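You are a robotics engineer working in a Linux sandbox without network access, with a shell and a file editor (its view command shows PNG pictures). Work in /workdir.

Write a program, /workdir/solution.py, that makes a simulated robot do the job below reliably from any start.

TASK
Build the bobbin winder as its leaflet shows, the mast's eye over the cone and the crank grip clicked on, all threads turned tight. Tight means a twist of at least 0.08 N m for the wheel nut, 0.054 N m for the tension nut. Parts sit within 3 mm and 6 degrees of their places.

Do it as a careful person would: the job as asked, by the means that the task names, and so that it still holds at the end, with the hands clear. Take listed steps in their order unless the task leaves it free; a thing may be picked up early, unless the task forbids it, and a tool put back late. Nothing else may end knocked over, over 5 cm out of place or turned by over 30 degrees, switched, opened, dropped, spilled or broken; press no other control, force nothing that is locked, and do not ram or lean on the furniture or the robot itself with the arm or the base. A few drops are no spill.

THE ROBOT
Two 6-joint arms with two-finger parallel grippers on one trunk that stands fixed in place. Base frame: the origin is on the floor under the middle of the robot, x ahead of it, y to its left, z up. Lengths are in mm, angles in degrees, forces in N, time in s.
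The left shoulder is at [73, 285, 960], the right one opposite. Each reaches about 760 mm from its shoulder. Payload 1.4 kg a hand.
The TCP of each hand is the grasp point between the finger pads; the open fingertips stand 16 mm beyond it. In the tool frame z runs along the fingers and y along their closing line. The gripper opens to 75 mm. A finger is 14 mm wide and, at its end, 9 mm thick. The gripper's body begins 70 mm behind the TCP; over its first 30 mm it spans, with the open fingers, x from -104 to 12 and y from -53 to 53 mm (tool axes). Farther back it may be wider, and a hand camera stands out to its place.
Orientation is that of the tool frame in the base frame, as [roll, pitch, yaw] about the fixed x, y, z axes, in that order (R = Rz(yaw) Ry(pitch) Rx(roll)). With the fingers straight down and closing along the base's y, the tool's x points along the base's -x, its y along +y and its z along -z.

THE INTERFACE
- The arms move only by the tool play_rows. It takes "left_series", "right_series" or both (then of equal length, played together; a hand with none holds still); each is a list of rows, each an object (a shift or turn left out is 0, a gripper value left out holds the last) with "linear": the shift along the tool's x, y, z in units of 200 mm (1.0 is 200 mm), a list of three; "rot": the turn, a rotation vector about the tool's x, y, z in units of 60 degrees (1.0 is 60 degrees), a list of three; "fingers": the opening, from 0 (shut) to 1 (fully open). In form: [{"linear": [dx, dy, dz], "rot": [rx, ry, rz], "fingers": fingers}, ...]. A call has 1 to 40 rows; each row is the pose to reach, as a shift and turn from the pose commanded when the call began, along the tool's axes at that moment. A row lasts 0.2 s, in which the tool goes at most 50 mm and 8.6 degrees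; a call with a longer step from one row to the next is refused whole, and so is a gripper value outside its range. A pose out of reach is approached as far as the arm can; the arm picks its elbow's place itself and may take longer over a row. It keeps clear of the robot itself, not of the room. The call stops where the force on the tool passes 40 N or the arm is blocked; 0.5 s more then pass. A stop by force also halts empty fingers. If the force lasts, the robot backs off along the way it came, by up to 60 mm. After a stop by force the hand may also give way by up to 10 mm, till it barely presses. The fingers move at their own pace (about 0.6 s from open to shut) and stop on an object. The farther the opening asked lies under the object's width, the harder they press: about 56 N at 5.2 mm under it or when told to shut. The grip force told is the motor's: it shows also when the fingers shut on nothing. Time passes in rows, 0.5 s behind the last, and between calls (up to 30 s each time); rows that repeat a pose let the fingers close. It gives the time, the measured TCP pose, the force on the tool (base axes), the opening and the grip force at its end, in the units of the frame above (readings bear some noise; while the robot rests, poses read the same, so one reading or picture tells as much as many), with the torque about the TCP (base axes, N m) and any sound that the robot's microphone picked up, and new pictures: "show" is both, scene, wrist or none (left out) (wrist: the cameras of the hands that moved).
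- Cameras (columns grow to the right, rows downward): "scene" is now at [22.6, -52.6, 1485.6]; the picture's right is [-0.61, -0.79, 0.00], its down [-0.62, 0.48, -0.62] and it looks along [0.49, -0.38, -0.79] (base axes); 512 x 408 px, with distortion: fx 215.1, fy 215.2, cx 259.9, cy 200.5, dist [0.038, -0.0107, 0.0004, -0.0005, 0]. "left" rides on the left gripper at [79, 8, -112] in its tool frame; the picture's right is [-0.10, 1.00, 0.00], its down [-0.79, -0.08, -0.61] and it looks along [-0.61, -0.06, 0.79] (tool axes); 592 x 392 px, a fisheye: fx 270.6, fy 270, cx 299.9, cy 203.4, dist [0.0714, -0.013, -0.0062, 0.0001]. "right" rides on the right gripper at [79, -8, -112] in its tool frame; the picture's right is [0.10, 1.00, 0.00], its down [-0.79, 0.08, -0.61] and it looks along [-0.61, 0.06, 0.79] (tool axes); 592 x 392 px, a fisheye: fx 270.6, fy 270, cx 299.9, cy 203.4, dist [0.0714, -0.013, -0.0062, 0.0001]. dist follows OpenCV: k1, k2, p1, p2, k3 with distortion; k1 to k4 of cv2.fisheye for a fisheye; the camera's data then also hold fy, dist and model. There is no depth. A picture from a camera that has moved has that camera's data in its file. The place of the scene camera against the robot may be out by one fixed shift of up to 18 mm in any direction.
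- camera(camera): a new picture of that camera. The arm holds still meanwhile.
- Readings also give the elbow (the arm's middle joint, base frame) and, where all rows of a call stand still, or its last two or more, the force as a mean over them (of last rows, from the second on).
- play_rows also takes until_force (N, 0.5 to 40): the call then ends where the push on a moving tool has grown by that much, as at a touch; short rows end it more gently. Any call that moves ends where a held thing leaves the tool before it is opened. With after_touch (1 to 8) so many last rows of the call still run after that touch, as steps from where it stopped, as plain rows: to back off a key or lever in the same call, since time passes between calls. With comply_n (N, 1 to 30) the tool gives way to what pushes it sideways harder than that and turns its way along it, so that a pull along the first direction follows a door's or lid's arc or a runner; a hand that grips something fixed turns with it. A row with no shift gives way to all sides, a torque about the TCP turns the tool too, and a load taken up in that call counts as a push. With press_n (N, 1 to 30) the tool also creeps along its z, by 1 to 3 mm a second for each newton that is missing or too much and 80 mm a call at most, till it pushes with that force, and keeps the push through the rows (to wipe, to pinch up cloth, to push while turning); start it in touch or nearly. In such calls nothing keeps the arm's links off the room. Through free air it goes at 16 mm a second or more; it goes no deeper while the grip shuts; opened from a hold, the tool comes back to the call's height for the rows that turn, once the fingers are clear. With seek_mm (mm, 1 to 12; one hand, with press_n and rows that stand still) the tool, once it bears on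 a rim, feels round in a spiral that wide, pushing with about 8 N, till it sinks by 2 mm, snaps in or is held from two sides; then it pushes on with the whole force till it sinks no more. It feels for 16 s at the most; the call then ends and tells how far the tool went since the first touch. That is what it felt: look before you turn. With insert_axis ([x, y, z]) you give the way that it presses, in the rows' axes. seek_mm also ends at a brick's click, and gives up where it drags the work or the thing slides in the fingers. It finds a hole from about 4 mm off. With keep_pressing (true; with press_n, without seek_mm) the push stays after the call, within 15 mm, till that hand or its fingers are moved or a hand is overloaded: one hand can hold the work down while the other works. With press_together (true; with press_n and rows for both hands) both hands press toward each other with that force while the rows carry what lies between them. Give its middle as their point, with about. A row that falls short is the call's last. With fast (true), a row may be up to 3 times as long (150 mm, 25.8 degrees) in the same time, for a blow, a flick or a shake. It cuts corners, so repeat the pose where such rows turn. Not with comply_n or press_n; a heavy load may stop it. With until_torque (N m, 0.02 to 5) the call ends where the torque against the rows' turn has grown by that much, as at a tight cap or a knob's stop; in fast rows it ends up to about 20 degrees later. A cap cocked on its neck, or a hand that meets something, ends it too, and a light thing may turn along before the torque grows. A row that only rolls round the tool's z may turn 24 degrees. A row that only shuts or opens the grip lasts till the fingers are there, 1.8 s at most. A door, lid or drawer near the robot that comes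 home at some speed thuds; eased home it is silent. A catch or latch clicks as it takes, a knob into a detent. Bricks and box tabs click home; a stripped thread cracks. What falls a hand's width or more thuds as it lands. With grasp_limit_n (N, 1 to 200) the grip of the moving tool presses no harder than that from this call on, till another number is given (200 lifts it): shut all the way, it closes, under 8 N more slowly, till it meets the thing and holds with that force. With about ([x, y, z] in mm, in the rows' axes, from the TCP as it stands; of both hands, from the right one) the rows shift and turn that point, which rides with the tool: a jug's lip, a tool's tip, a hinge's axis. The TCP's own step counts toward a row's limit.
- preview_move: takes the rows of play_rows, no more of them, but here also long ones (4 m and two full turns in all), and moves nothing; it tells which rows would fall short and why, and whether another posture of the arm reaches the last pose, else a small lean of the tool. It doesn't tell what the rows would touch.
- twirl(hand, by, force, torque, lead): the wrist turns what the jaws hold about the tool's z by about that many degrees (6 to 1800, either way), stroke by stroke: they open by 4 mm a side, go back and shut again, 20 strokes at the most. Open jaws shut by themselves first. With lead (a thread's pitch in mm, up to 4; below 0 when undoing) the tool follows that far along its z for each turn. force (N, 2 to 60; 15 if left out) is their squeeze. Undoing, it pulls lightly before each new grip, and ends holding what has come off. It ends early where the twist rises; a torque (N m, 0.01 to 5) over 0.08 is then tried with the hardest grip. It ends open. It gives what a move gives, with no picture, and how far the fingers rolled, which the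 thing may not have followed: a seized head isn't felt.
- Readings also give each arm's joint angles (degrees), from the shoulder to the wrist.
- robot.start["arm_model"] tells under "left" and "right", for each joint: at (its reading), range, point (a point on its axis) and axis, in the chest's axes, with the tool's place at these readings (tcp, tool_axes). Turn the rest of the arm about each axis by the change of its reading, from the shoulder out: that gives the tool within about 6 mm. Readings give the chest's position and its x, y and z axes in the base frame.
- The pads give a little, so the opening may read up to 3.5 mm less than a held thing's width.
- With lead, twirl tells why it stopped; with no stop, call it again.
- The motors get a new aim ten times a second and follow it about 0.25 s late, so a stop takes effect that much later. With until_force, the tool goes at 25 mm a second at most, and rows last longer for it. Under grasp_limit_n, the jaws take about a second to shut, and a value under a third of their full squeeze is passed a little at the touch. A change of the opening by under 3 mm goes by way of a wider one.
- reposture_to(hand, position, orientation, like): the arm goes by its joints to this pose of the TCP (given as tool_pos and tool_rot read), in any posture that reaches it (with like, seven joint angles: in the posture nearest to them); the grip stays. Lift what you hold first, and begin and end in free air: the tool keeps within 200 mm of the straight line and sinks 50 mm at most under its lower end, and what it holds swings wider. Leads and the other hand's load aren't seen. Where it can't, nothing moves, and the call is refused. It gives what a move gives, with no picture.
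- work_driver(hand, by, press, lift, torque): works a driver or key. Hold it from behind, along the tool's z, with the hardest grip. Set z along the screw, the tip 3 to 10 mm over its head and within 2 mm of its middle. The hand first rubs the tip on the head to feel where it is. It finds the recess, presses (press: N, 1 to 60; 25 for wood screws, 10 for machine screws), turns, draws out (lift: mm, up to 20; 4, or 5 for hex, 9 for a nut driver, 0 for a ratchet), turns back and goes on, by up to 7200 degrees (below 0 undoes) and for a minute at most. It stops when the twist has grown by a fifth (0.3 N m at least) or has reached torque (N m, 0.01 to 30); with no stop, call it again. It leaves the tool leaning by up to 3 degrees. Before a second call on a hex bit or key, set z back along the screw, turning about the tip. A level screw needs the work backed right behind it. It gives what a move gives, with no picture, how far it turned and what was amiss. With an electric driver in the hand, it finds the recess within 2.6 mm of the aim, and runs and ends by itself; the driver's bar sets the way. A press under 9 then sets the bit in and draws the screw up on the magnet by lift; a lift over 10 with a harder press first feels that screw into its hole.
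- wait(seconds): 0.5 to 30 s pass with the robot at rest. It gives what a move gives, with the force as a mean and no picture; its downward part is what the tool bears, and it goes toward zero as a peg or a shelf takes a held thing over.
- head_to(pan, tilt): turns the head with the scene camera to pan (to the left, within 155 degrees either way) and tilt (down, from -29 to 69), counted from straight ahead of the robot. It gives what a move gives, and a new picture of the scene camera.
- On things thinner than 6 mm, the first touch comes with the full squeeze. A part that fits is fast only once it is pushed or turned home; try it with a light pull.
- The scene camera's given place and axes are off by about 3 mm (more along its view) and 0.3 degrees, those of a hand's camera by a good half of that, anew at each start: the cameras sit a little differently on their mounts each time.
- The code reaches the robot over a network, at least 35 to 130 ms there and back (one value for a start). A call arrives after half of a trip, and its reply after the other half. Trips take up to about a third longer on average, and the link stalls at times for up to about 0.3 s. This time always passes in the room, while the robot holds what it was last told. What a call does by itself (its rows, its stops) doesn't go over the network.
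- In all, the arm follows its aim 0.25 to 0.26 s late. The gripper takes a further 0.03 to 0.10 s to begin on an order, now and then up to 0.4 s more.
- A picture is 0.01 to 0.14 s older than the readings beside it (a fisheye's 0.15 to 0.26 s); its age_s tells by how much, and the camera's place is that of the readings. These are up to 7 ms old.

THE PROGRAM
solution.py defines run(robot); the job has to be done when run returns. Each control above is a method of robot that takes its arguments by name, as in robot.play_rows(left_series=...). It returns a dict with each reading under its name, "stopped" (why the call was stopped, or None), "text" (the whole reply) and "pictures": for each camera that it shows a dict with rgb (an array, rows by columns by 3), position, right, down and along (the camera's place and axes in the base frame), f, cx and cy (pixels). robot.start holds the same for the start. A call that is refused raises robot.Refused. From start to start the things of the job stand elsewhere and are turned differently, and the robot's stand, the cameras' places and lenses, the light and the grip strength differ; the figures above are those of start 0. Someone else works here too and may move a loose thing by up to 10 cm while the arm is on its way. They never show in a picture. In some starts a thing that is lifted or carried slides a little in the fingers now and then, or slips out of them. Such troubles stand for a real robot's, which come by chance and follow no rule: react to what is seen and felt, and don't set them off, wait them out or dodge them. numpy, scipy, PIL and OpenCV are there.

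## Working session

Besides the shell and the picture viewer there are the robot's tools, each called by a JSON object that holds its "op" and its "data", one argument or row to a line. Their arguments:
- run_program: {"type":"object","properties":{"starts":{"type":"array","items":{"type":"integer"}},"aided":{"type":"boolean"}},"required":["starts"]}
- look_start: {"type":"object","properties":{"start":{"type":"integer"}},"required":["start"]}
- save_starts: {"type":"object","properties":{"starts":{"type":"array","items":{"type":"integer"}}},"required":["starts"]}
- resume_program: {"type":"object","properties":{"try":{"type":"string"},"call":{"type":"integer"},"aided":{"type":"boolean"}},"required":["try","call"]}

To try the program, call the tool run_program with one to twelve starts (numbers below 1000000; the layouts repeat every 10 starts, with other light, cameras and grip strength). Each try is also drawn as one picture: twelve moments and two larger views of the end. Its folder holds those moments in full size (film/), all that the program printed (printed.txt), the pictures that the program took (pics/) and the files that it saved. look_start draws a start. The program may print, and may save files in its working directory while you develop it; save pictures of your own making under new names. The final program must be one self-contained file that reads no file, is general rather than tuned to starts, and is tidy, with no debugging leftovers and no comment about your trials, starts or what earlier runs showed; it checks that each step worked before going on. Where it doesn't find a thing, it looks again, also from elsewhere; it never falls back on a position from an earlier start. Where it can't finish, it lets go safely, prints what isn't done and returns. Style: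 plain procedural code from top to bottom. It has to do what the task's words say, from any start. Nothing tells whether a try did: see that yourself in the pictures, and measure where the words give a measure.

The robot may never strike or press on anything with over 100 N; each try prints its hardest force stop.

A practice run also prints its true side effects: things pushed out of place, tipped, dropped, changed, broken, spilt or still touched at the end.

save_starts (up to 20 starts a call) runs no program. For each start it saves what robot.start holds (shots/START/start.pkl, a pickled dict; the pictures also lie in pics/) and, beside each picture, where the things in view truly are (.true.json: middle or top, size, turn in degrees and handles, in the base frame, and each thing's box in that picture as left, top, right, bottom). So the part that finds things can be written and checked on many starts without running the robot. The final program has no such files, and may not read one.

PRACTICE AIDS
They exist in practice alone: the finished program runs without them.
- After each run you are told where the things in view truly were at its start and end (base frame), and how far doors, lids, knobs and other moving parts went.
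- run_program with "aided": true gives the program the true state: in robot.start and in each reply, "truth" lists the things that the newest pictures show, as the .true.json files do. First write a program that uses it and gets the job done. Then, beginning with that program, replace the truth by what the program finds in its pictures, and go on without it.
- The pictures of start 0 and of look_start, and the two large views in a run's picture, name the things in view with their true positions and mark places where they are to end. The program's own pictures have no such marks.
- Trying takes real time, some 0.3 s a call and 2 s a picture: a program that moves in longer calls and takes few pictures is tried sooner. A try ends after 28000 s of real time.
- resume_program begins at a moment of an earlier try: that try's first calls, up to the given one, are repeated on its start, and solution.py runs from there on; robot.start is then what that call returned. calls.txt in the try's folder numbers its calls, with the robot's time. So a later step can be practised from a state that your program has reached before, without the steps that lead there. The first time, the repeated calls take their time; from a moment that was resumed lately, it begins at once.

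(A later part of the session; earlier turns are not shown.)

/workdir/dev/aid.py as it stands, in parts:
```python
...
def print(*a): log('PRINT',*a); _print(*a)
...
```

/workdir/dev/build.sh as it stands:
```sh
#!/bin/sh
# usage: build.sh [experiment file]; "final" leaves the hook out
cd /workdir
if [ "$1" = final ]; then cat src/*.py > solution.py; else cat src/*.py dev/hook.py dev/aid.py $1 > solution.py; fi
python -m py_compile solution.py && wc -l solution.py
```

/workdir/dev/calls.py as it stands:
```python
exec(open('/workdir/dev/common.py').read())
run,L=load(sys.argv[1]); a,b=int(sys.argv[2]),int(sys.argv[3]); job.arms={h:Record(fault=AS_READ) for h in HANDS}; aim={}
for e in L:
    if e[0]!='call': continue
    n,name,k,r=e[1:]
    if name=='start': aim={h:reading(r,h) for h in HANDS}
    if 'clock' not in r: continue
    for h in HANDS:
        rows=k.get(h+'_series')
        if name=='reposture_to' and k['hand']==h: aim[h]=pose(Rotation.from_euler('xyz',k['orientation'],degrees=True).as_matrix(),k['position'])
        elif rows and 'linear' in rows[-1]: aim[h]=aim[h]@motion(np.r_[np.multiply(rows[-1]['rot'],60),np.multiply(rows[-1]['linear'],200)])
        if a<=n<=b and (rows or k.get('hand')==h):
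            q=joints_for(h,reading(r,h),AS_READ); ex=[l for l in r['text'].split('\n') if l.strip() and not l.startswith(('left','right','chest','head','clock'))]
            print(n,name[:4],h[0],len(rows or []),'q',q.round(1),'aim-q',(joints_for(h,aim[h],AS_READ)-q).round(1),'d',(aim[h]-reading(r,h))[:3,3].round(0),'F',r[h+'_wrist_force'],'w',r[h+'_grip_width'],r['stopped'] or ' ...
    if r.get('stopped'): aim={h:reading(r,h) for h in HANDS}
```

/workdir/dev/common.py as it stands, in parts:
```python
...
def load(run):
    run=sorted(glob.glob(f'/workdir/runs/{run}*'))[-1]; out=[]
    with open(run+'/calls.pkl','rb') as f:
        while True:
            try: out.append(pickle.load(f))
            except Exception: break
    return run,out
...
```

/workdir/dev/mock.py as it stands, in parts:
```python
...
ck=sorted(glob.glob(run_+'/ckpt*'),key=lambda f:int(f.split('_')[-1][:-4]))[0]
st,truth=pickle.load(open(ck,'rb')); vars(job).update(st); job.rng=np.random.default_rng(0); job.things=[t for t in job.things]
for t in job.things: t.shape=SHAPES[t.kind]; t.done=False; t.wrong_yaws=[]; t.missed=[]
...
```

```bash
cd /workdir && grep -E "STEP|PRINT|FIND|find mast|inspect mast" runs/034_start136/log.txt | head -30; time python dev/t12.py 034_start136:312:340 034_start136:566:593 034_start136:702:745 034_start136:512:559 && echo ok
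```

```text
[78 169]  find mast True 11 [ 4.2  7.2 -2.7 92. ]
[81 180] STEP rod 0
[113 235] STEP seat 0
[125 251]  inspect mast True [ 1.2  4.2 -3.  92. ]
[191 377] STEP cone 0
[225 426] STEP mast 0
[236 454]  inspect mast True [-0.4  1.5 -0.3 92. ]
[266 530]  inspect mast True [-1.5  1.6 -3.1 92. ]
[274 551] PRINT Trying the mast again: the fingers missed the mast
[282 564] STEP mast 1
[293 586]  inspect mast True [ 2.5  0.8 -1.  92. ]
[305 626] PRINT Trying the mast again: the right arm was stopped: stopped in row 23 (right hand): the held thing left the tool; the commanded pose is now the measured one
[311 634] STEP mast 2
[320 644]  inspect mast True [-149.3  -62.1  -11.7   93. ]
[328 680] PRINT Trying the mast again: the fingers missed the mast
[334 688] STEP mast 3
[343 700]  inspect mast True [-150.6  -65.   -15.3   93. ]
[349 732] PRINT Trying the mast again: the fingers missed the mast
[355 741] STEP mast 4
[364 756]  inspect mast False [-146.7  -68.5  -16.9   93. ]
[364 756]  FIND AGAIN mast
[385 800]  find mast False 7 
[413 849]  find mast False 15 
[413 849] PRINT Trying the mast again: the mast was not found
[419 858] STEP mast 5
[419 858]  FIND AGAIN mast
[454 925]  find mast False 9 
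[454 925] PRINT Trying the mast again: the mast was not found
[460 935] STEP mast 6
[460 935]  FIND AGAIN mast
034_start136:312:340 8 cpu 32.4
   0.84 wire [[367.0, 221.0, 772.0], [517.0, 259.0, 756.0], [532.0, 196.0, 744.0]]
   0.68 wire [[369.0, 223.0, 771.0], [520.0, 256.0, 759.0], [507.0, 321.0, 769.0]]
   0.68 wire [[281.0, 127.0, 744.0], [300.0, -27.0, 740.0], [234.0, -35.0, 742.0]]
   0.66 wire [[369.0, 222.0, 773.0], [518.0, 259.0, 752.0], [535.0, 194.0, 758.0]]
034_start136:566:593 8 cpu 30.5
   0.65 foot [[273.0, -98.0, 745.0], [164.0, 12.0, 752.0], [167.0, 11.0, 818.0]]
   0.8 wire [[146.0, 220.0, 743.0], [257.0, 328.0, 745.0], [294.0, 290.0, 785.0]]
   0.63 foot [[660.0, 91.0, 746.0], [555.0, 206.0, 741.0], [512.0, 168.0, 776.0]]
   0.61 foot [[526.0, -310.0, 745.0], [640.0, -203.0, 746.0], [611.0, -173.0, 798.0]]
034_start136:702:745 12 cpu 47.6
   0.61 foot [[709.0, 45.0, 746.0], [601.0, 156.0, 744.0], [562.0, 120.0, 785.0]]
   0.73 wire [[288.0, 360.0, 742.0], [178.0, 250.0, 742.0], [131.0, 298.0, 744.0]]
   0.73 wire [[147.0, 221.0, 743.0], [257.0, 330.0, 745.0], [265.0, 321.0, 811.0]]
   0.54 foot [[455.0, 48.0, 743.0], [391.0, 189.0, 756.0], [351.0, 166.0, 804.0]]
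034_start136:512:559 12 cpu 45.2
   0.71 wire [[366.0, 226.0, 760.0], [519.0, 256.0, 757.0], [531.0, 192.0, 744.0]]
   0.57 wire [[348.0, 226.0, 754.0], [501.0, 252.0, 759.0], [511.0, 191.0, 786.0]]
   0.55 foot [[160.0, 104.0, 743.0], [164.0, 260.0, 751.0], [176.0, 256.0, 817.0]]
   0.54 foot [[160.0, 102.0, 743.0], [164.0, 257.0, 749.0], [201.0, 254.0, 805.0]]
ok
real	2m41.442s
user	2m41.069s
sys	0m0.616s
```

```bash
cd /workdir && timeout 500 python dev/mock.py 031_start123 2>&1 | tail -20; dev/build.sh
```

```text
Trying the washer again: no hand can bring the washer to its place
Trying the washer again: no hand can bring the washer to its place
Trying the washer again: no hand can bring the washer to its place
Trying the washer again: no hand can bring the washer to its place
Trying the washer again: no hand can bring the washer to its place
Trying the washer again: no hand can bring the washer to its place
Trying the washer again: no hand can bring the washer to its place
Trying the washer again: no hand can bring the washer to its place
Trying the washer again: no hand can bring the washer to its place
Trying the washer again: no hand can bring the washer to its place
Trying the washer again: no hand can bring the washer to its place
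Trying the washer again: no hand can bring the washer to its place
Trying the washer again: no hand can bring the washer to its place
Traceback (most recent call last):
  File "/workdir/dev/mock.py", line 42, in <module>
    t=time.time(); do_step(step); print(' |',step.kind,job.robot.n,job.robot.pics,f'{time.time()-t:.0f}s')
                   ~~~~~~~^^^^^^
  File "/workdir/src/h_handle.py", line 732, in do_step
    raise Trouble(f"the {step.kind} could not be fitted")
Trouble: the washer could not be fitted
2724 solution.py
```

```bash
cd /workdir && sed -i 's/job.rng=np.random.default_rng(0); job.things=/job.rng=np.random.default_rng(0); job.unknown=[]; job.things=/' dev/mock.py && timeout 550 python dev/mock.py 031_start123 2>&1 | tail -20
```

```text
Trying the washer again: the washer didn't go on
  pick washer rightTrying the washer again: the washer didn't go on
Trying the washer again: the washer didn't go on
  pick washer rightTrying the washer again: the washer didn't go on
Trying the washer again: the washer didn't go on
  pick washer rightTrying the washer again: the washer didn't go on
Trying the washer again: the washer didn't go on
  pick washer rightTrying the washer again: the washer didn't go on
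Trying the washer again: the washer didn't go on
  pick washer rightTrying the washer again: the washer didn't go on
Trying the washer again: the washer didn't go on
  pick washer rightTrying the washer again: the washer didn't go on
Trying the washer again: the washer didn't go on
Traceback (most recent call last):
  File "/workdir/dev/mock.py", line 42, in <module>
    t=time.time(); do_step(step); print(' |',step.kind,job.robot.n,job.robot.pics,f'{time.time()-t:.0f}s')
                   ~~~~~~~^^^^^^
  File "/workdir/src/h_handle.py", line 732, in do_step
    raise Trouble(f"the {step.kind} could not be fitted")
Trouble: the washer could not be fitted
```

{"op": "run_program", "data": {
  "starts": [150,151,152,153,154,155,156,157,158,159],
  "aided": true
}}

```text
start 150: the program ran to its end; ended at 1773 s after 819 calls; force stops 0; side effects: none; picture: runs/035_start150/film.png
truly, at the start (base frame, mm): winder base middle [572.0, -241.0, 772.0], turned -82.0 degrees; thrust washer middle [402.0, -104.0, 755.0], turned -80.0 degrees; drive wheel middle [468.0, -608.0, 753.0], turned 116.0 degrees; winder spindle middle [496.0, -476.0, 758.0], turned 66.0 degrees; rubber tyre middle [407.0, -299.0, 744.0], turned -126.0 degrees; plastic bobbin middle [342.0, -234.0, 746.0], turned -16.0 degrees; tension disc middle [412.0, -163.0, 755.0], turned -80.0 degrees; tension disc middle [422.0, -222.0, 755.0], turned -80.0 degrees; tension spring middle [383.0, -387.0, 748.0], turned 47.0 degrees; cone rod middle [589.0, -444.0, 788.0], turned -81.0 degrees; cone seat middle [356.0, -513.0, 754.0], turned 75.0 degrees; winding cone middle [280.0, -401.0, 788.0], turned 39.0 degrees; thread mast middle [524.0, -548.0, 748.0], turned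 77.0 degrees; wheel nut middle [424.0, -436.0, 745.0], turned 25.0 degrees; crank grip middle [459.0, -349.0, 757.0], turned 119.0 degrees; tension nut middle [296.0, -256.0, 745.0], turned -93.0 degrees
truly, at the end (base frame, mm): winder base middle [571.0, -241.0, 772.0], turned -82.0 degrees; drive wheel middle [579.0, -292.0, 778.0], turned -137.0 degrees; winder spindle middle [587.0, -348.0, 779.0], turned 31.0 degrees; rubber tyre middle [587.0, -347.0, 769.0], turned 171.0 degrees; plastic bobbin middle [587.0, -347.0, 788.0], turned -48.0 degrees; tension disc middle [543.0, -219.0, 775.0], turned -31.0 degrees; tension disc middle [543.0, -219.0, 780.0], turned -81.0 degrees; tension spring middle [542.0, -219.0, 790.0], turned 85.0 degrees; cone seat middle [552.0, -147.0, 774.0], turned 68.0 degrees; winding cone middle [552.0, -147.0, 812.0], turned 108.0 degrees; thread mast middle [572.0, -170.0, 824.0], turned -82.0 degrees; wheel nut middle [579.0, -292.0, 797.0], turned -83.0 degrees; crank grip middle [557.0, -268.0, 792.0], turned 85.0 degrees; tension nut middle [543.0, -220.0, 803.0], turned 42.0 degrees; rivet post middle [340.0, 150.0, 752.0], turned -90.0 degrees; rivet post middle [340.0, 102.0, 752.0], turned -90.0 degrees
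Trying the seat again: the seat didn't go on

start 151: the program ran to its end; ended at 1727 s after 811 calls; force stops 0; side effects: none; picture: runs/035_start151/film.png
truly, at the start (base frame, mm): winder base middle [465.0, 166.0, 772.0], turned -33.0 degrees; thrust washer middle [266.0, 175.0, 755.0], turned -42.0 degrees; drive wheel middle [453.0, -85.0, 753.0], turned 125.0 degrees; winder spindle middle [250.0, 81.0, 758.0], turned 180.0 degrees; rubber tyre middle [396.0, 36.0, 744.0], turned -114.0 degrees; plastic bobbin middle [206.0, 208.0, 746.0], turned 58.0 degrees; tension disc middle [311.0, 135.0, 755.0], turned -42.0 degrees; tension disc middle [355.0, 95.0, 755.0], turned -42.0 degrees; tension spring middle [320.0, -62.0, 748.0], turned -120.0 degrees; cone rod middle [642.0, -20.0, 788.0], turned -44.0 degrees; cone seat middle [618.0, -129.0, 754.0], turned 120.0 degrees; winding cone middle [496.0, -254.0, 788.0], turned 149.0 degrees; thread mast middle [513.0, -150.0, 765.0], turned 40.0 degrees; wheel nut middle [368.0, -47.0, 745.0], turned 169.0 degrees; crank grip middle [211.0, 11.0, 757.0], turned -85.0 degrees; tension nut middle [292.0, -10.0, 745.0], turned 162.0 degrees
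truly, at the end (base frame, mm): winder base middle [465.0, 165.0, 772.0], turned -34.0 degrees; drive wheel middle [507.0, 137.0, 778.0], turned -157.0 degrees; winder spindle middle [554.0, 106.0, 779.0], turned -145.0 degrees; rubber tyre middle [554.0, 106.0, 769.0], turned -115.0 degrees; plastic bobbin middle [554.0, 106.0, 788.0], turned -132.0 degrees; tension disc middle [429.0, 158.0, 780.0], turned -45.0 degrees; tension disc middle [430.0, 159.0, 775.0], turned -13.0 degrees; tension spring middle [430.0, 158.0, 790.0], turned -92.0 degrees; cone seat middle [382.0, 214.0, 774.0], turned 177.0 degrees; winding cone middle [383.0, 214.0, 812.0], turned -162.0 degrees; thread mast middle [412.0, 214.0, 824.0], turned -34.0 degrees; wheel nut middle [508.0, 137.0, 797.0], turned 54.0 degrees; crank grip middle [495.0, 166.0, 792.0], turned 46.0 degrees; tension nut middle [430.0, 158.0, 803.0], turned 14.0 degrees; strap ring middle [202.0, 336.0, 755.0], turned -45.0 degrees; ring saddle middle [163.0, 297.0, 757.0], turned -45.0 degrees
Trying the tension nut again: the tension nut isn't where it was

start 152: the program ran to its end; ended at 1790 s after 885 calls; force stops 0; side effects: none; picture: runs/035_start152/film.png
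truly, at the start (base frame, mm): winder base middle [544.0, 168.0, 772.0], turned 141.0 degrees; thrust washer middle [368.0, 122.0, 755.0], turned -43.0 degrees; drive wheel middle [632.0, -73.0, 753.0], turned -133.0 degrees; winder spindle middle [456.0, -102.0, 758.0], turned -34.0 degrees; rubber tyre middle [388.0, -8.0, 744.0], turned -118.0 degrees; plastic bobbin middle [293.0, 42.0, 746.0], turned 127.0 degrees; tension disc middle [411.0, 81.0, 755.0], turned -43.0 degrees; tension disc middle [455.0, 39.0, 755.0], turned -43.0 degrees; tension spring middle [475.0, 104.0, 748.0], turned 170.0 degrees; cone rod middle [690.0, 64.0, 788.0], turned -41.0 degrees; cone seat middle [540.0, -34.0, 754.0], turned 119.0 degrees; winding cone middle [526.0, -196.0, 788.0], turned 33.0 degrees; thread mast middle [692.0, -200.0, 748.0], turned 101.0 degrees; wheel nut middle [445.0, -36.0, 745.0], turned -64.0 degrees; crank grip middle [335.0, 221.0, 757.0], turned 14.0 degrees; tension nut middle [658.0, -183.0, 745.0], turned -73.0 degrees
truly, at the end (base frame, mm): winder base middle [544.0, 168.0, 772.0], turned 141.0 degrees; drive wheel middle [504.0, 202.0, 778.0], turned -41.0 degrees; winder spindle middle [460.0, 237.0, 779.0], turned -26.0 degrees; rubber tyre middle [460.0, 237.0, 769.0], turned -112.0 degrees; plastic bobbin middle [460.0, 237.0, 788.0], turned 143.0 degrees; tension disc middle [580.0, 172.0, 780.0], turned -48.0 degrees; tension disc middle [579.0, 173.0, 775.0], turned -29.0 degrees; tension spring middle [579.0, 173.0, 790.0], turned 176.0 degrees; cone seat middle [622.0, 112.0, 774.0], turned 145.0 degrees; winding cone middle [622.0, 112.0, 812.0], turned 63.0 degrees; thread mast middle [591.0, 115.0, 825.0], turned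 140.0 degrees; wheel nut middle [504.0, 201.0, 797.0], turned 169.0 degrees; crank grip middle [483.0, 178.0, 792.0], turned 70.0 degrees; tension nut middle [580.0, 172.0, 803.0], turned 116.0 degrees; ring saddle middle [205.0, 325.0, 757.0], turned -45.0 degrees; ring saddle middle [269.0, 262.0, 757.0], turned -45.0 degrees
Trying the washer again: the washer isn't where it was
Trying the washer again: the washer isn't where it was
Trying the mast again: no hand can look at that place
Trying the mast again: the mast isn't where it was
Trying the mast again: the fingers missed the mast

start 153: the program ran to its end; ended at 1584 s after 836 calls; force stops 0; side effects: none; picture: runs/035_start153/film.png
truly, at the start (base frame, mm): winder base middle [487.0, -197.0, 772.0], turned -90.0 degrees; thrust washer middle [340.0, -14.0, 755.0], turned -81.0 degrees; drive wheel middle [343.0, -314.0, 753.0], turned -98.0 degrees; winder spindle middle [208.0, -16.0, 758.0], turned 98.0 degrees; rubber tyre middle [215.0, -149.0, 744.0], turned 131.0 degrees; plastic bobbin middle [262.0, -315.0, 746.0], turned 50.0 degrees; tension disc middle [349.0, -73.0, 755.0], turned -81.0 degrees; tension disc middle [358.0, -133.0, 755.0], turned -81.0 degrees; tension spring middle [247.0, -240.0, 748.0], turned 157.0 degrees; cone rod middle [490.0, -403.0, 788.0], turned -89.0 degrees; cone seat middle [313.0, -211.0, 754.0], turned 174.0 degrees; winding cone middle [288.0, -473.0, 788.0], turned 137.0 degrees; thread mast middle [428.0, -465.0, 748.0], turned -136.0 degrees; wheel nut middle [352.0, 73.0, 745.0], turned -74.0 degrees; crank grip middle [474.0, -4.0, 757.0], turned 34.0 degrees; tension nut middle [213.0, -345.0, 745.0], turned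 145.0 degrees
truly, at the end (base frame, mm): winder base middle [486.0, -197.0, 772.0], turned -90.0 degrees; drive wheel middle [486.0, -249.0, 778.0], turned -133.0 degrees; winder spindle middle [486.0, -305.0, 779.0], turned -3.0 degrees; rubber tyre middle [486.0, -305.0, 769.0], turned 1.0 degrees; plastic bobbin middle [486.0, -305.0, 788.0], turned 61.0 degrees; tension disc middle [462.0, -172.0, 780.0], turned -61.0 degrees; tension disc middle [461.0, -172.0, 775.0], turned -51.0 degrees; tension spring middle [461.0, -171.0, 790.0], turned -83.0 degrees; cone seat middle [481.0, -102.0, 774.0], turned 165.0 degrees; winding cone middle [482.0, -101.0, 812.0], turned -132.0 degrees; thread mast middle [498.0, -128.0, 825.0], turned -91.0 degrees; wheel nut middle [486.0, -249.0, 797.0], turned 85.0 degrees; crank grip middle [463.0, -227.0, 792.0], turned -41.0 degrees; tension nut middle [461.0, -172.0, 803.0], turned -15.0 degrees; rivet post middle [240.0, 250.0, 752.0], turned -90.0 degrees; dome nut middle [300.0, 250.0, 746.0], turned -90.0 degrees
Trying the wheel again: the right arm was stopped: stopped in row 7 (right hand): the held thing left the tool; the commanded pose is now the measured one

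start 154: the program ran to its end; ended at 1673 s after 806 calls; force stops 0; side effects: none; picture: runs/035_start154/film.png
truly, at the start (base frame, mm): winder base middle [552.0, 203.0, 772.0], turned -48.0 degrees; thrust washer middle [338.0, 206.0, 755.0], turned -45.0 degrees; drive wheel middle [575.0, -41.0, 753.0], turned 77.0 degrees; winder spindle middle [356.0, 59.0, 758.0], turned -127.0 degrees; rubber tyre middle [393.0, 295.0, 744.0], turned -150.0 degrees; plastic bobbin middle [313.0, 82.0, 746.0], turned 162.0 degrees; tension disc middle [380.0, 163.0, 755.0], turned -45.0 degrees; tension disc middle [423.0, 121.0, 755.0], turned -45.0 degrees; tension spring middle [551.0, -161.0, 748.0], turned -141.0 degrees; cone rod middle [681.0, 81.0, 788.0], turned -39.0 degrees; cone seat middle [497.0, 51.0, 754.0], turned 132.0 degrees; winding cone middle [619.0, -138.0, 788.0], turned 131.0 degrees; thread mast middle [664.0, -70.0, 749.0], turned 81.0 degrees; wheel nut middle [258.0, 188.0, 745.0], turned 70.0 degrees; crank grip middle [430.0, 194.0, 757.0], turned -174.0 degrees; tension nut middle [663.0, 16.0, 745.0], turned -163.0 degrees
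truly, at the end (base frame, mm): winder base middle [552.0, 203.0, 772.0], turned -48.0 degrees; drive wheel middle [586.0, 164.0, 778.0], turned 176.0 degrees; winder spindle middle [625.0, 122.0, 779.0], turned -118.0 degrees; rubber tyre middle [625.0, 123.0, 769.0], turned 169.0 degrees; plastic bobbin middle [624.0, 123.0, 788.0], turned -160.0 degrees; tension disc middle [516.0, 204.0, 775.0], turned -18.0 degrees; tension disc middle [516.0, 205.0, 780.0], turned -28.0 degrees; tension spring middle [516.0, 205.0, 790.0], turned -114.0 degrees; cone seat middle [485.0, 270.0, 774.0], turned 160.0 degrees; winding cone middle [484.0, 269.0, 812.0], turned 160.0 degrees; thread mast middle [513.0, 263.0, 824.0], turned -48.0 degrees; wheel nut middle [587.0, 164.0, 797.0], turned -6.0 degrees; crank grip middle [589.0, 196.0, 792.0], turned -116.0 degrees; tension nut middle [517.0, 204.0, 803.0], turned 45.0 degrees; ring saddle middle [233.0, 368.0, 757.0], turned -45.0 degrees; dome nut middle [208.0, 287.0, 746.0], turned -45.0 degrees

start 155: the program ran to its end; ended at 2358 s after 1070 calls; force stops 0; side effects: none; picture: runs/035_start155/film.png
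truly, at the start (base frame, mm): winder base middle [486.0, 178.0, 772.0], turned -45.0 degrees; thrust washer middle [280.0, 213.0, 755.0], turned -74.0 degrees; drive wheel middle [529.0, -59.0, 753.0], turned -41.0 degrees; winder spindle middle [549.0, 242.0, 758.0], turned -138.0 degrees; rubber tyre middle [686.0, -59.0, 744.0], turned -55.0 degrees; plastic bobbin middle [629.0, -114.0, 746.0], turned 37.0 degrees; tension disc middle [297.0, 156.0, 755.0], turned -74.0 degrees; tension disc middle [314.0, 98.0, 755.0], turned -74.0 degrees; tension spring middle [470.0, 10.0, 748.0], turned -104.0 degrees; cone rod middle [652.0, 85.0, 788.0], turned -30.0 degrees; cone seat middle [257.0, 35.0, 754.0], turned 22.0 degrees; winding cone middle [518.0, -224.0, 788.0], turned -180.0 degrees; thread mast middle [716.0, 6.0, 759.0], turned -5.0 degrees; wheel nut middle [377.0, 33.0, 745.0], turned 78.0 degrees; crank grip middle [333.0, -16.0, 757.0], turned -59.0 degrees; tension nut middle [506.0, 44.0, 745.0], turned -64.0 degrees
truly, at the end (base frame, mm): winder base middle [486.0, 178.0, 772.0], turned -45.0 degrees; drive wheel middle [523.0, 142.0, 778.0], turned -64.0 degrees; winder spindle middle [562.0, 102.0, 779.0], turned 140.0 degrees; rubber tyre middle [561.0, 102.0, 769.0], turned -24.0 degrees; plastic bobbin middle [562.0, 102.0, 788.0], turned 62.0 degrees; tension disc middle [451.0, 178.0, 780.0], turned -35.0 degrees; tension disc middle [451.0, 179.0, 775.0], turned -44.0 degrees; tension spring middle [451.0, 180.0, 790.0], turned -92.0 degrees; cone seat middle [416.0, 243.0, 774.0], turned -37.0 degrees; winding cone middle [416.0, 242.0, 812.0], turned -137.0 degrees; thread mast middle [446.0, 237.0, 825.0], turned -45.0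 degrees; wheel nut middle [523.0, 141.0, 797.0], turned -58.0 degrees; crank grip middle [494.0, 127.0, 792.0], turned 1.0 degrees; tension nut middle [451.0, 179.0, 803.0], turned -142.0 degrees; ring saddle middle [198.0, 332.0, 757.0], turned -45.0 degrees; strap ring middle [237.0, 371.0, 755.0], turned -45.0 degrees
Trying the spindle again: the left arm was stopped: stopped in row 8 (left hand): the held thing left the tool; the commanded pose is now the measured one
Trying the seat again: the seat didn't go on
Trying the seat again: the seat didn't go on

start 156: the program ran to its end; ended at 2642 s after 1258 calls; force stops 0; side effects: none; picture: runs/035_start156/film.png
truly, at the start (base frame, mm): winder base middle [432.0, 217.0, 772.0], turned -50.0 degrees; thrust washer middle [252.0, 123.0, 755.0], turned -80.0 degrees; drive wheel middle [531.0, -44.0, 753.0], turned 117.0 degrees; winder spindle middle [371.0, -124.0, 758.0], turned -7.0 degrees; rubber tyre middle [249.0, 266.0, 744.0], turned -25.0 degrees; plastic bobbin middle [344.0, -71.0, 746.0], turned 146.0 degrees; tension disc middle [262.0, 64.0, 755.0], turned -80.0 degrees; tension disc middle [271.0, 5.0, 755.0], turned -80.0 degrees; tension spring middle [433.0, -165.0, 748.0], turned 29.0 degrees; cone rod middle [584.0, 90.0, 788.0], turned -46.0 degrees; cone seat middle [701.0, -28.0, 754.0], turned -160.0 degrees; winding cone middle [534.0, -212.0, 788.0], turned 8.0 degrees; thread mast middle [680.0, -105.0, 750.0], turned -49.0 degrees; wheel nut middle [438.0, 75.0, 745.0], turned -21.0 degrees; crank grip middle [366.0, 145.0, 757.0], turned 0.0 degrees; tension nut middle [411.0, -38.0, 745.0], turned -139.0 degrees
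truly, at the end (base frame, mm): winder base middle [432.0, 217.0, 772.0], turned -50.0 degrees; drive wheel middle [465.0, 177.0, 778.0], turned -156.0 degrees; winder spindle middle [502.0, 135.0, 779.0], turned -1.0 degrees; rubber tyre middle [502.0, 135.0, 769.0], turned 8.0 degrees; plastic bobbin middle [502.0, 135.0, 788.0], turned 163.0 degrees; tension disc middle [397.0, 220.0, 780.0], turned -12.0 degrees; tension disc middle [397.0, 219.0, 775.0], turned -22.0 degrees; tension spring middle [398.0, 220.0, 790.0], turned 69.0 degrees; cone rod middle [444.0, 306.0, 744.0], turned 48.0 degrees; cone seat middle [366.0, 285.0, 774.0], turned -167.0 degrees; winding cone middle [366.0, 284.0, 812.0], turned 82.0 degrees; thread mast middle [396.0, 278.0, 824.0], turned -50.0 degrees; wheel nut middle [466.0, 177.0, 797.0], turned -94.0 degrees; crank grip middle [453.0, 207.0, 792.0], turned -26.0 degrees; tension nut middle [397.0, 220.0, 803.0], turned 21.0 degrees; strap ring middle [202.0, 336.0, 755.0], turned -45.0 degrees
Trying the rod again: the rod has left the hand
Trying the rod again: the rod was not found
Trying the rod again: the rod was not found
Trying the rod again: the rod was not found
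Trying the rod again: the rod was not found
Trying the rod again: the rod was not found
Trying the cone again: the cone didn't go on
Trying the mast again: the mast can't be brought to its place in this grasp
Trying the mast again: the mast can't be brought to its place in this grasp
Trying the mast again: the mast can't be brought to its place in this grasp
Trying the mast again: the mast can't be brought to its place in this grasp
Trying the mast again: the left arm was stopped: a pose was out of reach

start 157: the program ran to its end; ended at 2481 s after 1088 calls; force stops 0; side effects: none; picture: runs/035_start157/film.png
truly, at the start (base frame, mm): winder base middle [522.0, -210.0, 772.0], turned 72.0 degrees; thrust washer middle [390.0, -170.0, 755.0], turned -90.0 degrees; drive wheel middle [421.0, -620.0, 753.0], turned -175.0 degrees; winder spindle middle [270.0, -196.0, 758.0], turned 98.0 degrees; rubber tyre middle [356.0, -527.0, 744.0], turned -84.0 degrees; plastic bobbin middle [364.0, -92.0, 746.0], turned 90.0 degrees; tension disc middle [390.0, -230.0, 755.0], turned -90.0 degrees; tension disc middle [390.0, -290.0, 755.0], turned -90.0 degrees; tension spring middle [507.0, -611.0, 748.0], turned 75.0 degrees; cone rod middle [577.0, -500.0, 788.0], turned -94.0 degrees; cone seat middle [365.0, -367.0, 754.0], turned -65.0 degrees; winding cone middle [504.0, -404.0, 788.0], turned -48.0 degrees; thread mast middle [366.0, -508.0, 748.0], turned -156.0 degrees; wheel nut middle [318.0, -102.0, 745.0], turned -124.0 degrees; crank grip middle [329.0, -197.0, 757.0], turned 177.0 degrees; tension nut middle [440.0, -412.0, 745.0], turned 163.0 degrees
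truly, at the end (base frame, mm): winder base middle [521.0, -209.0, 772.0], turned 72.0 degrees; drive wheel middle [538.0, -160.0, 778.0], turned -98.0 degrees; winder spindle middle [555.0, -107.0, 779.0], turned 92.0 degrees; rubber tyre middle [554.0, -107.0, 769.0], turned -31.0 degrees; plastic bobbin middle [555.0, -106.0, 788.0], turned 74.0 degrees; tension disc middle [537.0, -241.0, 780.0], turned -118.0 degrees; cone seat middle [496.0, -301.0, 774.0], turned -52.0 degrees; winding cone middle [497.0, -301.0, 812.0], turned -25.0 degrees; thread mast middle [487.0, -272.0, 825.0], turned 71.0 degrees; wheel nut middle [537.0, -160.0, 797.0], turned 94.0 degrees; crank grip middle [506.0, -156.0, 792.0], turned 151.0 degrees; tension nut middle [537.0, -241.0, 803.0], turned -5.0 degrees; disc board middle [390.0, -230.0, 746.0], turned -90.0 degrees; stiffener strip middle [435.0, 325.0, 754.0], turned -90.0 degrees; rivet post middle [290.0, 100.0, 752.0], turned -90.0 degrees; dome nut middle [350.0, 100.0, 746.0], turned -90.0 degrees
Trying the mast again: the mast is stuck
Trying the mast again: the mast didn't go on
The right hand didn't get clear: there is no place for the mast
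Trying the mast again: the mast didn't go on
Trying the mast again: the mast didn't go on
The right hand didn't get clear: there is no place for the mast

start 158: the program ran to its end; ended at 1635 s after 801 calls; force stops 0; side effects: none; picture: runs/035_start158/film.png
truly, at the start (base frame, mm): winder base middle [523.0, 52.0, 772.0], turned -35.0 degrees; thrust washer middle [325.0, 85.0, 755.0], turned -45.0 degrees; drive wheel middle [540.0, -182.0, 753.0], turned -48.0 degrees; winder spindle middle [264.0, 121.0, 758.0], turned 173.0 degrees; rubber tyre middle [302.0, -31.0, 744.0], turned 124.0 degrees; plastic bobbin middle [523.0, -289.0, 746.0], turned -155.0 degrees; tension disc middle [368.0, 42.0, 755.0], turned -45.0 degrees; tension disc middle [410.0, 0.0, 755.0], turned -45.0 degrees; tension spring middle [347.0, -106.0, 748.0], turned -52.0 degrees; cone rod middle [696.0, -54.0, 788.0], turned -59.0 degrees; cone seat middle [426.0, 216.0, 754.0], turned 157.0 degrees; winding cone middle [583.0, -265.0, 788.0], turned -67.0 degrees; thread mast middle [655.0, -100.0, 764.0], turned 22.0 degrees; wheel nut middle [393.0, -123.0, 745.0], turned -121.0 degrees; crank grip middle [472.0, -73.0, 757.0], turned 88.0 degrees; tension nut middle [291.0, 176.0, 745.0], turned 112.0 degrees
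truly, at the end (base frame, mm): winder base middle [523.0, 51.0, 772.0], turned -35.0 degrees; drive wheel middle [565.0, 22.0, 778.0], turned -63.0 degrees; winder spindle middle [611.0, -11.0, 779.0], turned -148.0 degrees; rubber tyre middle [611.0, -11.0, 769.0], turned 155.0 degrees; plastic bobbin middle [611.0, -10.0, 788.0], turned -125.0 degrees; tension disc middle [489.0, 46.0, 780.0], turned -47.0 degrees; cone seat middle [443.0, 102.0, 774.0], turned 148.0 degrees; winding cone middle [442.0, 102.0, 812.0], turned -27.0 degrees; thread mast middle [474.0, 103.0, 825.0], turned -37.0 degrees; wheel nut middle [566.0, 21.0, 797.0], turned 102.0 degrees; crank grip middle [537.0, 7.0, 792.0], turned 88.0 degrees; tension nut middle [488.0, 45.0, 803.0], turned -47.0 degrees; strap ring middle [209.0, 329.0, 755.0], turned -45.0 degrees; ring saddle middle [170.0, 290.0, 757.0], turned -45.0 degrees; strap ring middle [272.0, 265.0, 755.0], turned -45.0 degrees; leather washer middle [244.0, 364.0, 755.0], turned -45.0 degrees

start 159: the program ran to its end; ended at 1775 s after 863 calls; force stops 0; side effects: none; picture: runs/035_start159/film.png
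truly, at the start (base frame, mm): winder base middle [563.0, 168.0, 772.0], turned 135.0 degrees; thrust washer middle [337.0, 119.0, 755.0], turned -36.0 degrees; drive wheel middle [642.0, -180.0, 753.0], turned -144.0 degrees; winder spindle middle [519.0, 50.0, 758.0], turned -122.0 degrees; rubber tyre middle [389.0, 216.0, 744.0], turned -160.0 degrees; plastic bobbin middle [544.0, -93.0, 746.0], turned -173.0 degrees; tension disc middle [385.0, 83.0, 755.0], turned -36.0 degrees; tension disc middle [434.0, 48.0, 755.0], turned -36.0 degrees; cone rod middle [663.0, 25.0, 789.0], turned -50.0 degrees; cone seat middle [487.0, -10.0, 754.0], turned 117.0 degrees; winding cone middle [489.0, -120.0, 788.0], turned 81.0 degrees; thread mast middle [734.0, -23.0, 765.0], turned 39.0 degrees; wheel nut middle [424.0, 150.0, 745.0], turned -14.0 degrees; crank grip middle [274.0, 219.0, 757.0], turned -55.0 degrees; tension nut middle [325.0, 12.0, 745.0], turned -144.0 degrees; disc board middle [385.0, 83.0, 746.0], turned -36.0 degrees
truly, at the end (base frame, mm): winder base middle [563.0, 168.0, 772.0], turned 135.0 degrees; drive wheel middle [526.0, 205.0, 778.0], turned -43.0 degrees; winder spindle middle [487.0, 244.0, 779.0], turned -130.0 degrees; rubber tyre middle [486.0, 244.0, 769.0], turned 172.0 degrees; plastic bobbin middle [486.0, 244.0, 788.0], turned -127.0 degrees; tension disc middle [599.0, 168.0, 780.0], turned -32.0 degrees; tension disc middle [599.0, 168.0, 775.0], turned -14.0 degrees; tension spring middle [599.0, 168.0, 790.0], turned -92.0 degrees; cone seat middle [635.0, 104.0, 774.0], turned 148.0 degrees; winding cone middle [636.0, 104.0, 812.0], turned 101.0 degrees; thread mast middle [604.0, 109.0, 825.0], turned 134.0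 degrees; wheel nut middle [527.0, 205.0, 797.0], turned -155.0 degrees; crank grip middle [504.0, 181.0, 792.0], turned 46.0 degrees; tension nut middle [599.0, 168.0, 803.0], turned 50.0 degrees; ring saddle middle [233.0, 297.0, 757.0], turned -45.0 degrees; strap ring middle [272.0, 336.0, 755.0], turned -45.0 degrees
```

```bash
cd /workdir; awk '/STEP rod 0/,/STEP seat 0/' runs/035_start156/log.txt | cut -c1-220 | head -90
```

```text
[534 1197] STEP rod 0
[537 1203]   see rod insp 0.8 0.58 [-0.4 -0.4 -0.2]
[537 1203]  pick rod left tilt 26 at [ 3.  2. 52.]
[540 1206]   see rod pick 0.67 0.61 [-0.2  0.1 -0.3]
[542 1210]   see rod pick 0.76 0.64 [ 0.3  0.4 -0.6]
[545 1213]  picked w 3.7 sc 0.77 slip [-0.2  0.7 -0.  -0.9 -0.2  0.3] err [-1.6 -0.1  0.2  0. ]
[545 1213]  work yaw -160.0 stroke 0.0 tilt 24
[546 1214]   takeover moved [ 0.  -0.1  0.4 -0.2 -0.  -0. ] 1.1
[548 1219] PRINT Trying the rod again: the rod has left the hand
[554 1226] STEP rod 1
[565 1247]  FIND AGAIN rod
[578 1280]  find block True 3 [186.5 -44.4 -69.   92. ]
[588 1307]  find rod False 5 
[622 1374]  find rod False 13 
[622 1374] PRINT Trying the rod again: the rod was not found
[628 1384] STEP rod 2
[641 1413]  FIND AGAIN rod
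[647 1424]  find block True 2 [190.9 -49.9 -69.   92. ]
[657 1450]  find rod False 4 
[672 1475]   takeover moved [-0.  -0.3  0.5 -0.4  0.1  0. ] 1.1
[675 1479]   takeover moved [ 0.   0.   0.5 -0.3  0.1  0. ] 1.1
[687 1506]  find rod False 12 
[687 1506] PRINT Trying the rod again: the rod was not found
[695 1520] STEP rod 3
[706 1540]  FIND AGAIN rod
[714 1560]  find block True 2 [182.5 -54.1 -69.   92. ]
[722 1577]  find rod False 4 
[750 1622]  find rod False 12 
[750 1622] PRINT Trying the rod again: the rod was not found
[758 1636] STEP rod 4
[769 1659]  FIND AGAIN rod
[777 1678]  find block True 2 [188.7 -51.  -69.   92. ]
[781 1686]   takeover moved [-0.1  0.   0.5 -0.5  0.1 -0. ] 1.3
[783 1689]  find rod False 4 
[809 1728]  find rod False 12 
[809 1728] PRINT Trying the rod again: the rod was not found
[817 1743] STEP rod 5
[828 1764]  FIND AGAIN rod
[852 1828]  find block False 6 
[856 1840]   takeover moved [ 0.1  0.3 -0.5  0.3  0.   0. ] 1.2
[858 1843]  find rod False 8 
[884 1883]  find rod False 16 
[884 1883] PRINT Trying the rod again: the rod was not found
[892 1898] STEP rod 6
[898 1907]  seated True 2 seen [-0.1  0.1  0.1] true [17.7 12.4 13.5  0. ]
[898 1907] RESULT rod True cpu 217
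[898 1907] CHECKPOINT rod
[898 1907] STEP seat 0
```

View /workdir/runs/035_start156/film.png

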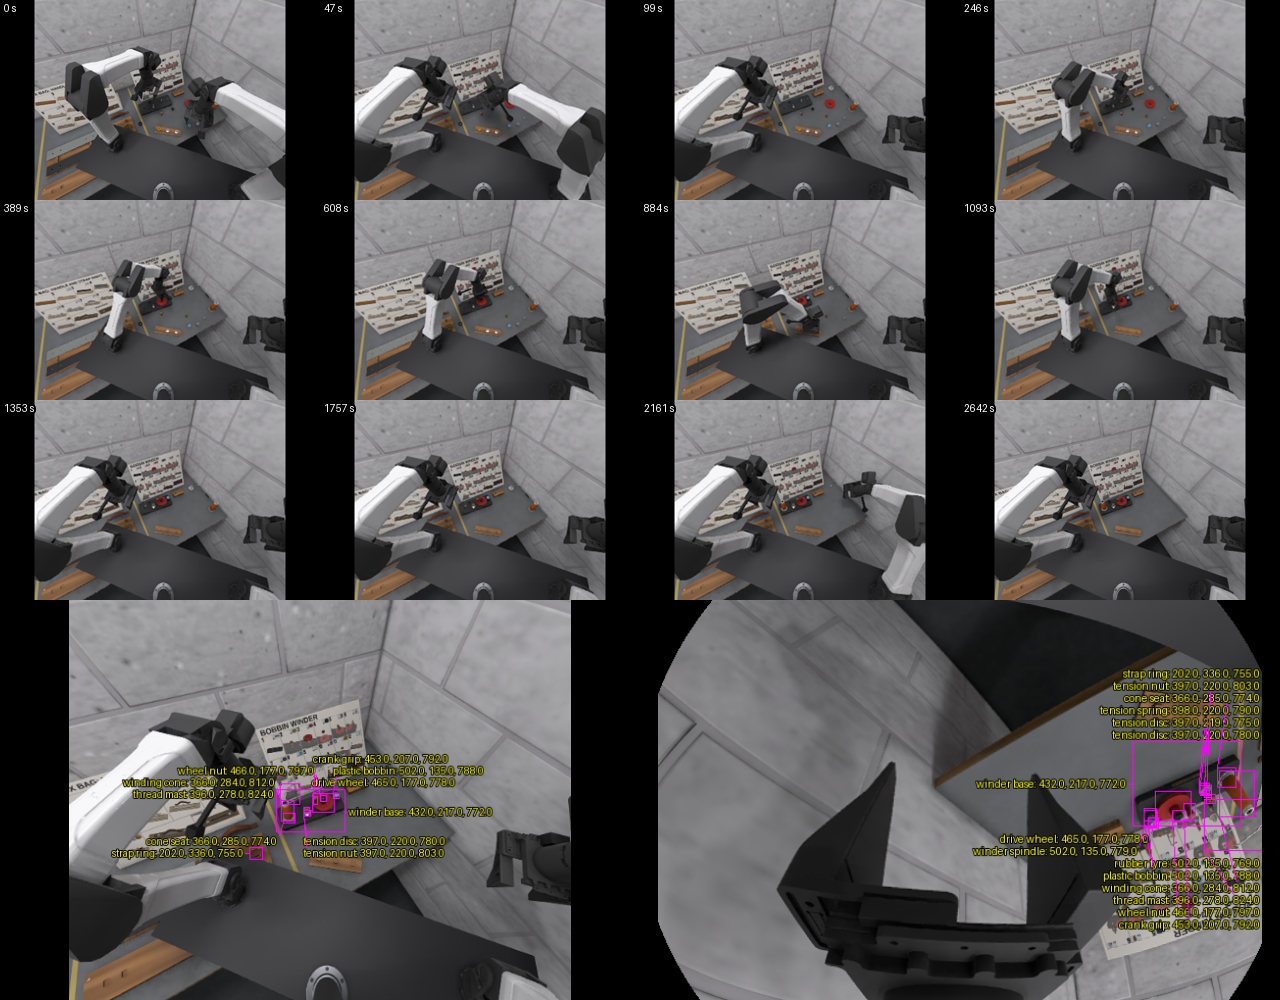

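```bash
cd /workdir && cat > dev/t14.py <<'EOF'
exec(open('/workdir/dev/common.py').read())
run,L=load(sys.argv[1]); name=sys.argv[2]; last=None
for e in L:
    if e[0]=='call':
        for t in e[4].get('truth',[]):
            if t['name']==name:
                k=(tuple(np.round(t['centre'])),round(t['tilt']),round(t['yaw']))
                if last is None or norm(np.subtract(k[0],last[0]))>3.5 or abs(k[1]-last[1])>5: print(e[1],[float(x) for x in k[0]],k[1],k[2],t['size']); last=k
EOF
python dev/t14.py 035_start156 "cone rod"; python dev/calls.py 035_start156 543 556 | cut -c1-260; awk '/STEP seat 0/,/STEP mast 0/' runs/035_start156/log.txt | cut -c1-200 | head -70
```

```text
0 [584.0, 90.0, 788.0] 0 -46 [9.0, 9.0, 85.0]
544 [584.0, 90.0, 827.0] 0 -42 [9.0, 9.0, 85.0]
547 [384.0, 282.0, 803.0] 5 -21 [9.0, 9.0, 85.0]
550 [388.0, 281.0, 802.0] 0 -21 [9.0, 9.0, 85.0]
943 [444.0, 306.0, 744.0] 91 48 [9.0, 9.0, 85.0]
543 play l 2 q [-22.4  60.4  56.4  37.1   1.3  -1.5] aim-q [ 0.1  0.5 -0.3  0.4  0.1 -0.1] d [-1.  2. -3.] F [0.2, -0.9, 1.3] w 3.7  
544 play l 7 q [-22.4  58.   51.9  44.1   1.4  -1.5] aim-q [ 0.1 -0.4 -0.7  0.3 -0.  -0. ] d [3. 0. 7.] F [-0.1, 0.4, 0.1] w 3.7  
546 repo l 0 q [-22.4  57.9  52.3  43.9   1.4  -1.5] aim-q [-0.   0.1 -0.4  0.2  0.   0. ] d [ 1. -0.  1.] F [0.1, -0.9, 0.9] w 3.7  
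547 play l 18 q [ -3.4   8.  134.   14.8   0.5  -4.6] aim-q [ 0.3 -0.5  1.  -0.4  0.1 -0.3] d [-4.  3. -1.] F [0.0, 0.1, 2.2] w 0.0  
549 play l 2 q [ -3.4   8.1 133.9  15.    0.4  -4.7] aim-q [ 0.  -0.   0.  -0.2  0.1  0.1] d [1. 0. 0.] F [-0.3, -0.1, -0.6] w 0.0  
550 play l 2 q [ -3.5   8.3 133.6  15.    0.4  -4.6] aim-q [ 0.1 -0.3  0.3 -0.2  0.1 -0. ] d [-1.  1.  0.] F [-0.1, 0.2, -0.4] w 14.2  
551 play l 7 q [ -3.2  -1.7 131.   27.6   0.2  -5. ] aim-q [ 0.2 -0.2 -0.2  0.1 -0.   0. ] d [1. 1. 2.] F [0.2, 0.3, -1.0] w 14.2  
552 repo l 0 q [ -3.2  -1.6 130.9  27.6   0.2  -5. ] aim-q [ 0. -0.  0. -0. -0. -0.] d [-0.  0. -0.] F [-1.3, 0.0, -0.4] w 14.2  
553 play l 7 q [-13.5  37.7  73.3  70.    1.6  -1.7] aim-q [-0.   0.9 -1.2  0.6  0.1 -0. ] d [ 2. -0. -1.] F [-1.5, 0.6, -0.6] w 75.0  
555 repo l 0 q [-13.5  37.7  73.3  70.1   1.6  -1.6] aim-q [-0.   0.  -0.  -0.   0.  -0.1] d [ 0. -0. -0.] F [0.7, 0.2, 0.6] w 75.0  
556 play l 10 q [ -9.6 -14.5 138.6  29.2  12.   16.9] aim-q [-0.1 -0.6  0.9 -0.5  0.4  0.6] d [-2.  0. -1.] F [0.2, -1.1, 0.9] w 75.0  
[898 1907] STEP seat 0
[903 1917]   see seat insp 0.66 0.74 [-0.8  1.8  1.5]
[912 1929]  inspect mast True [-2.7  1.6 -1.7 92. ]
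[912 1929]  detour mast 999
[912 1929]  DRAG seat right 1 [-80.   0.   0.] lean 55 from [706. -32. 740.] spot [-0.  0. 28.]
[924 1964]   see seat insp 0.79 0.6 [-7.7  0.9 -2.7]
[924 1964]  pick seat left tilt 46 at [-1.  6. 26.]
[927 1967]   see seat pick 0.81 0.35 [-0.5  0.2 -2.6]
[931 1975]   see seat pick 0.31 0.34 [ 0.1  0.3 -0.4]
[934 1979]  picked w 20.5 sc 0.61 slip [ 0.2  0.  -0.  -0.2  0.3 -0.9] err [-2.4 -0.7  1.1  0. ]
[934 1979]  work yaw 90.0 stroke 0.0 tilt 45
[937 1985]    rod top [-5.5  0.7 -0.1] true [17.7 12.4 13.5  0. ]
[937 1985]   near [-0.8  1.8 36.6] true [-1.4  1.  37.1  1. ] slip [ 0.   0.7 -1. ] sc 0.62 0.81
[939 1988]   near [-1.2  1.1  3.5] true [-2.1  0.3  3.1  1. ] slip [-0.2  0.2 -0.9] sc 0.63 0.81
[940 1992]   in? True [-7.9 -7.  -9.3]
[947 2005]   push 4 [ -2.4  -4.2 -70.2]
[948 2005]   touch [ -1.5  -2.1 -70.4] true [ -2.2  -3.5 -70.    2. ] slip [ 0.1  0.4 -0.9] sc 0.66 0.79
[948 2005]   lowered True
[952 2010]  seated True 1 seen [ 0.3 -0.6  0.1] true [-1.4 -4.1  0.   0. ]
[952 2010] RESULT seat True cpu 226
[952 2010] CHECKPOINT seat
[952 2010] STEP cone 0
[957 2021]   see cone insp 0.75 0.7 [ 1.  -0.6  2.2]
[957 2021]  pick cone right tilt 55 at [-6.  5. 77.]
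[960 2024]   see cone pick 0.75 0.76 [-0.9  1.8  4. ]
[962 2028]   see cone pick 0.52 0.79 [-1.6 -0.3  0.9]
[965 2032]  picked w 28.7 sc 0.67 slip [-0.8 -0.4 -0.   0.8 -0.8  0.9] err [-0.8  1.4 -4.   0. ]
[965 2032]  work yaw 170.0 stroke 0.0 tilt 54
[966 2033]   takeover moved [ 0.   0.  -0.   0.5 -0.  -0. ] 1.2
[968 2040]   near [ 0.5  2.1 14.2] true [ 2.7 -2.4 15.5  1. ] slip [ 0.7 -1.   0.7] sc 0.61 0.0
[970 2043]   touch [  3.6  -4.3 -19.5] true [  3.5  -4.4 -20.5   1. ] slip [-1.8  1.2  2.3] sc 0.67 0.76
[972 2046]   touch [ -0.6   2.  -38.7] true [  0.2   1.  -39.5   1. ] slip [-1.7  1.1  2.3] sc 0.65 0.73
[974 2048]   touch [ -2.8   6.1 -42.2] true [ -1.4   3.7 -42.5   1. ] slip [-1.6  0.9  2.3] sc 0.67 0.83
[974 2048]   cone lowered False
[974 2048]   withdraw
[982 2060] PRINT Trying the cone again: the cone didn't go on
[987 2072] STEP cone 1
[987 2072]  work yaw 170.0 stroke 0.0 tilt 55
[992 2086]   near [-2.4  2.2 13.1] true [-0.2 -2.6 14.5  0. ] slip [ 0.6 -0.9  0.7] sc 0.65 0.0
[994 2089]   touch [  1.2  -2.3 -16.8] true [  2.1  -4.5 -18.5   1. ] slip [-2.   1.3  2.3] sc 0.67 0.93
[996 2092]   touch [ -0.2   0.1 -38. ] true [ -0.2  -2.6 -41.5   0. ] slip [-1.8  1.1  2.3] sc 0.69 0.71
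[998 2094]   touch [ -0.1  -0.1 -52.3] true [ -0.3  -1.2 -52.5   0. ] slip [-1.7  1.   2.4] sc 0.68 0.82
[1000 2096]   touch [ -3.1   4.1 -64.1] true [ -1.2   0.8 -63.5   0. ] slip [ 0.4 -0.5  1.2] sc 0.61 0.82
[1002 2098]   touch [  0.7  -1.9 -66.3] true [  0.6  -3.3 -66.5   0. ] slip [-1.6  1.   2.3] sc 0.64 0.81
[1004 2100]   touch [  1.9   0.6 -60.2] true [  0.4  -0.4 -61.5   0. ] slip [-1.7  1.   2.5] sc 0.67 0.76
[1006 2102]   touch [ -0.2   2.3 -65.8] true [  0.2   1.  -66.5   0. ] slip [-1.6  0.9  2.4] sc 0.65 0.81
[1008 2103]   touch [ -0.8   0.5 -65.7] true [  0.5  -1.8 -65.5   0. ] slip [-1.5  0.9  2.3] sc 0.66 0.61
[1010 2105]   touch [  0.7  -1.6 -66.2] true [  1.3  -2.5 -66.5   0. ] slip [-1.7  1.   2.4] sc 0.66 0.79
[1010 2105]   cone lowered True
[1014 2110]  seated True 1 seen [-0.2 -0.2  0.5] true [ 1.3 -2.5  0.5  0. ]
[1014 2110] RESULT cone True cpu 238
[1014 2110] CHECKPOINT cone
[1014 2110] STEP mast 0
```

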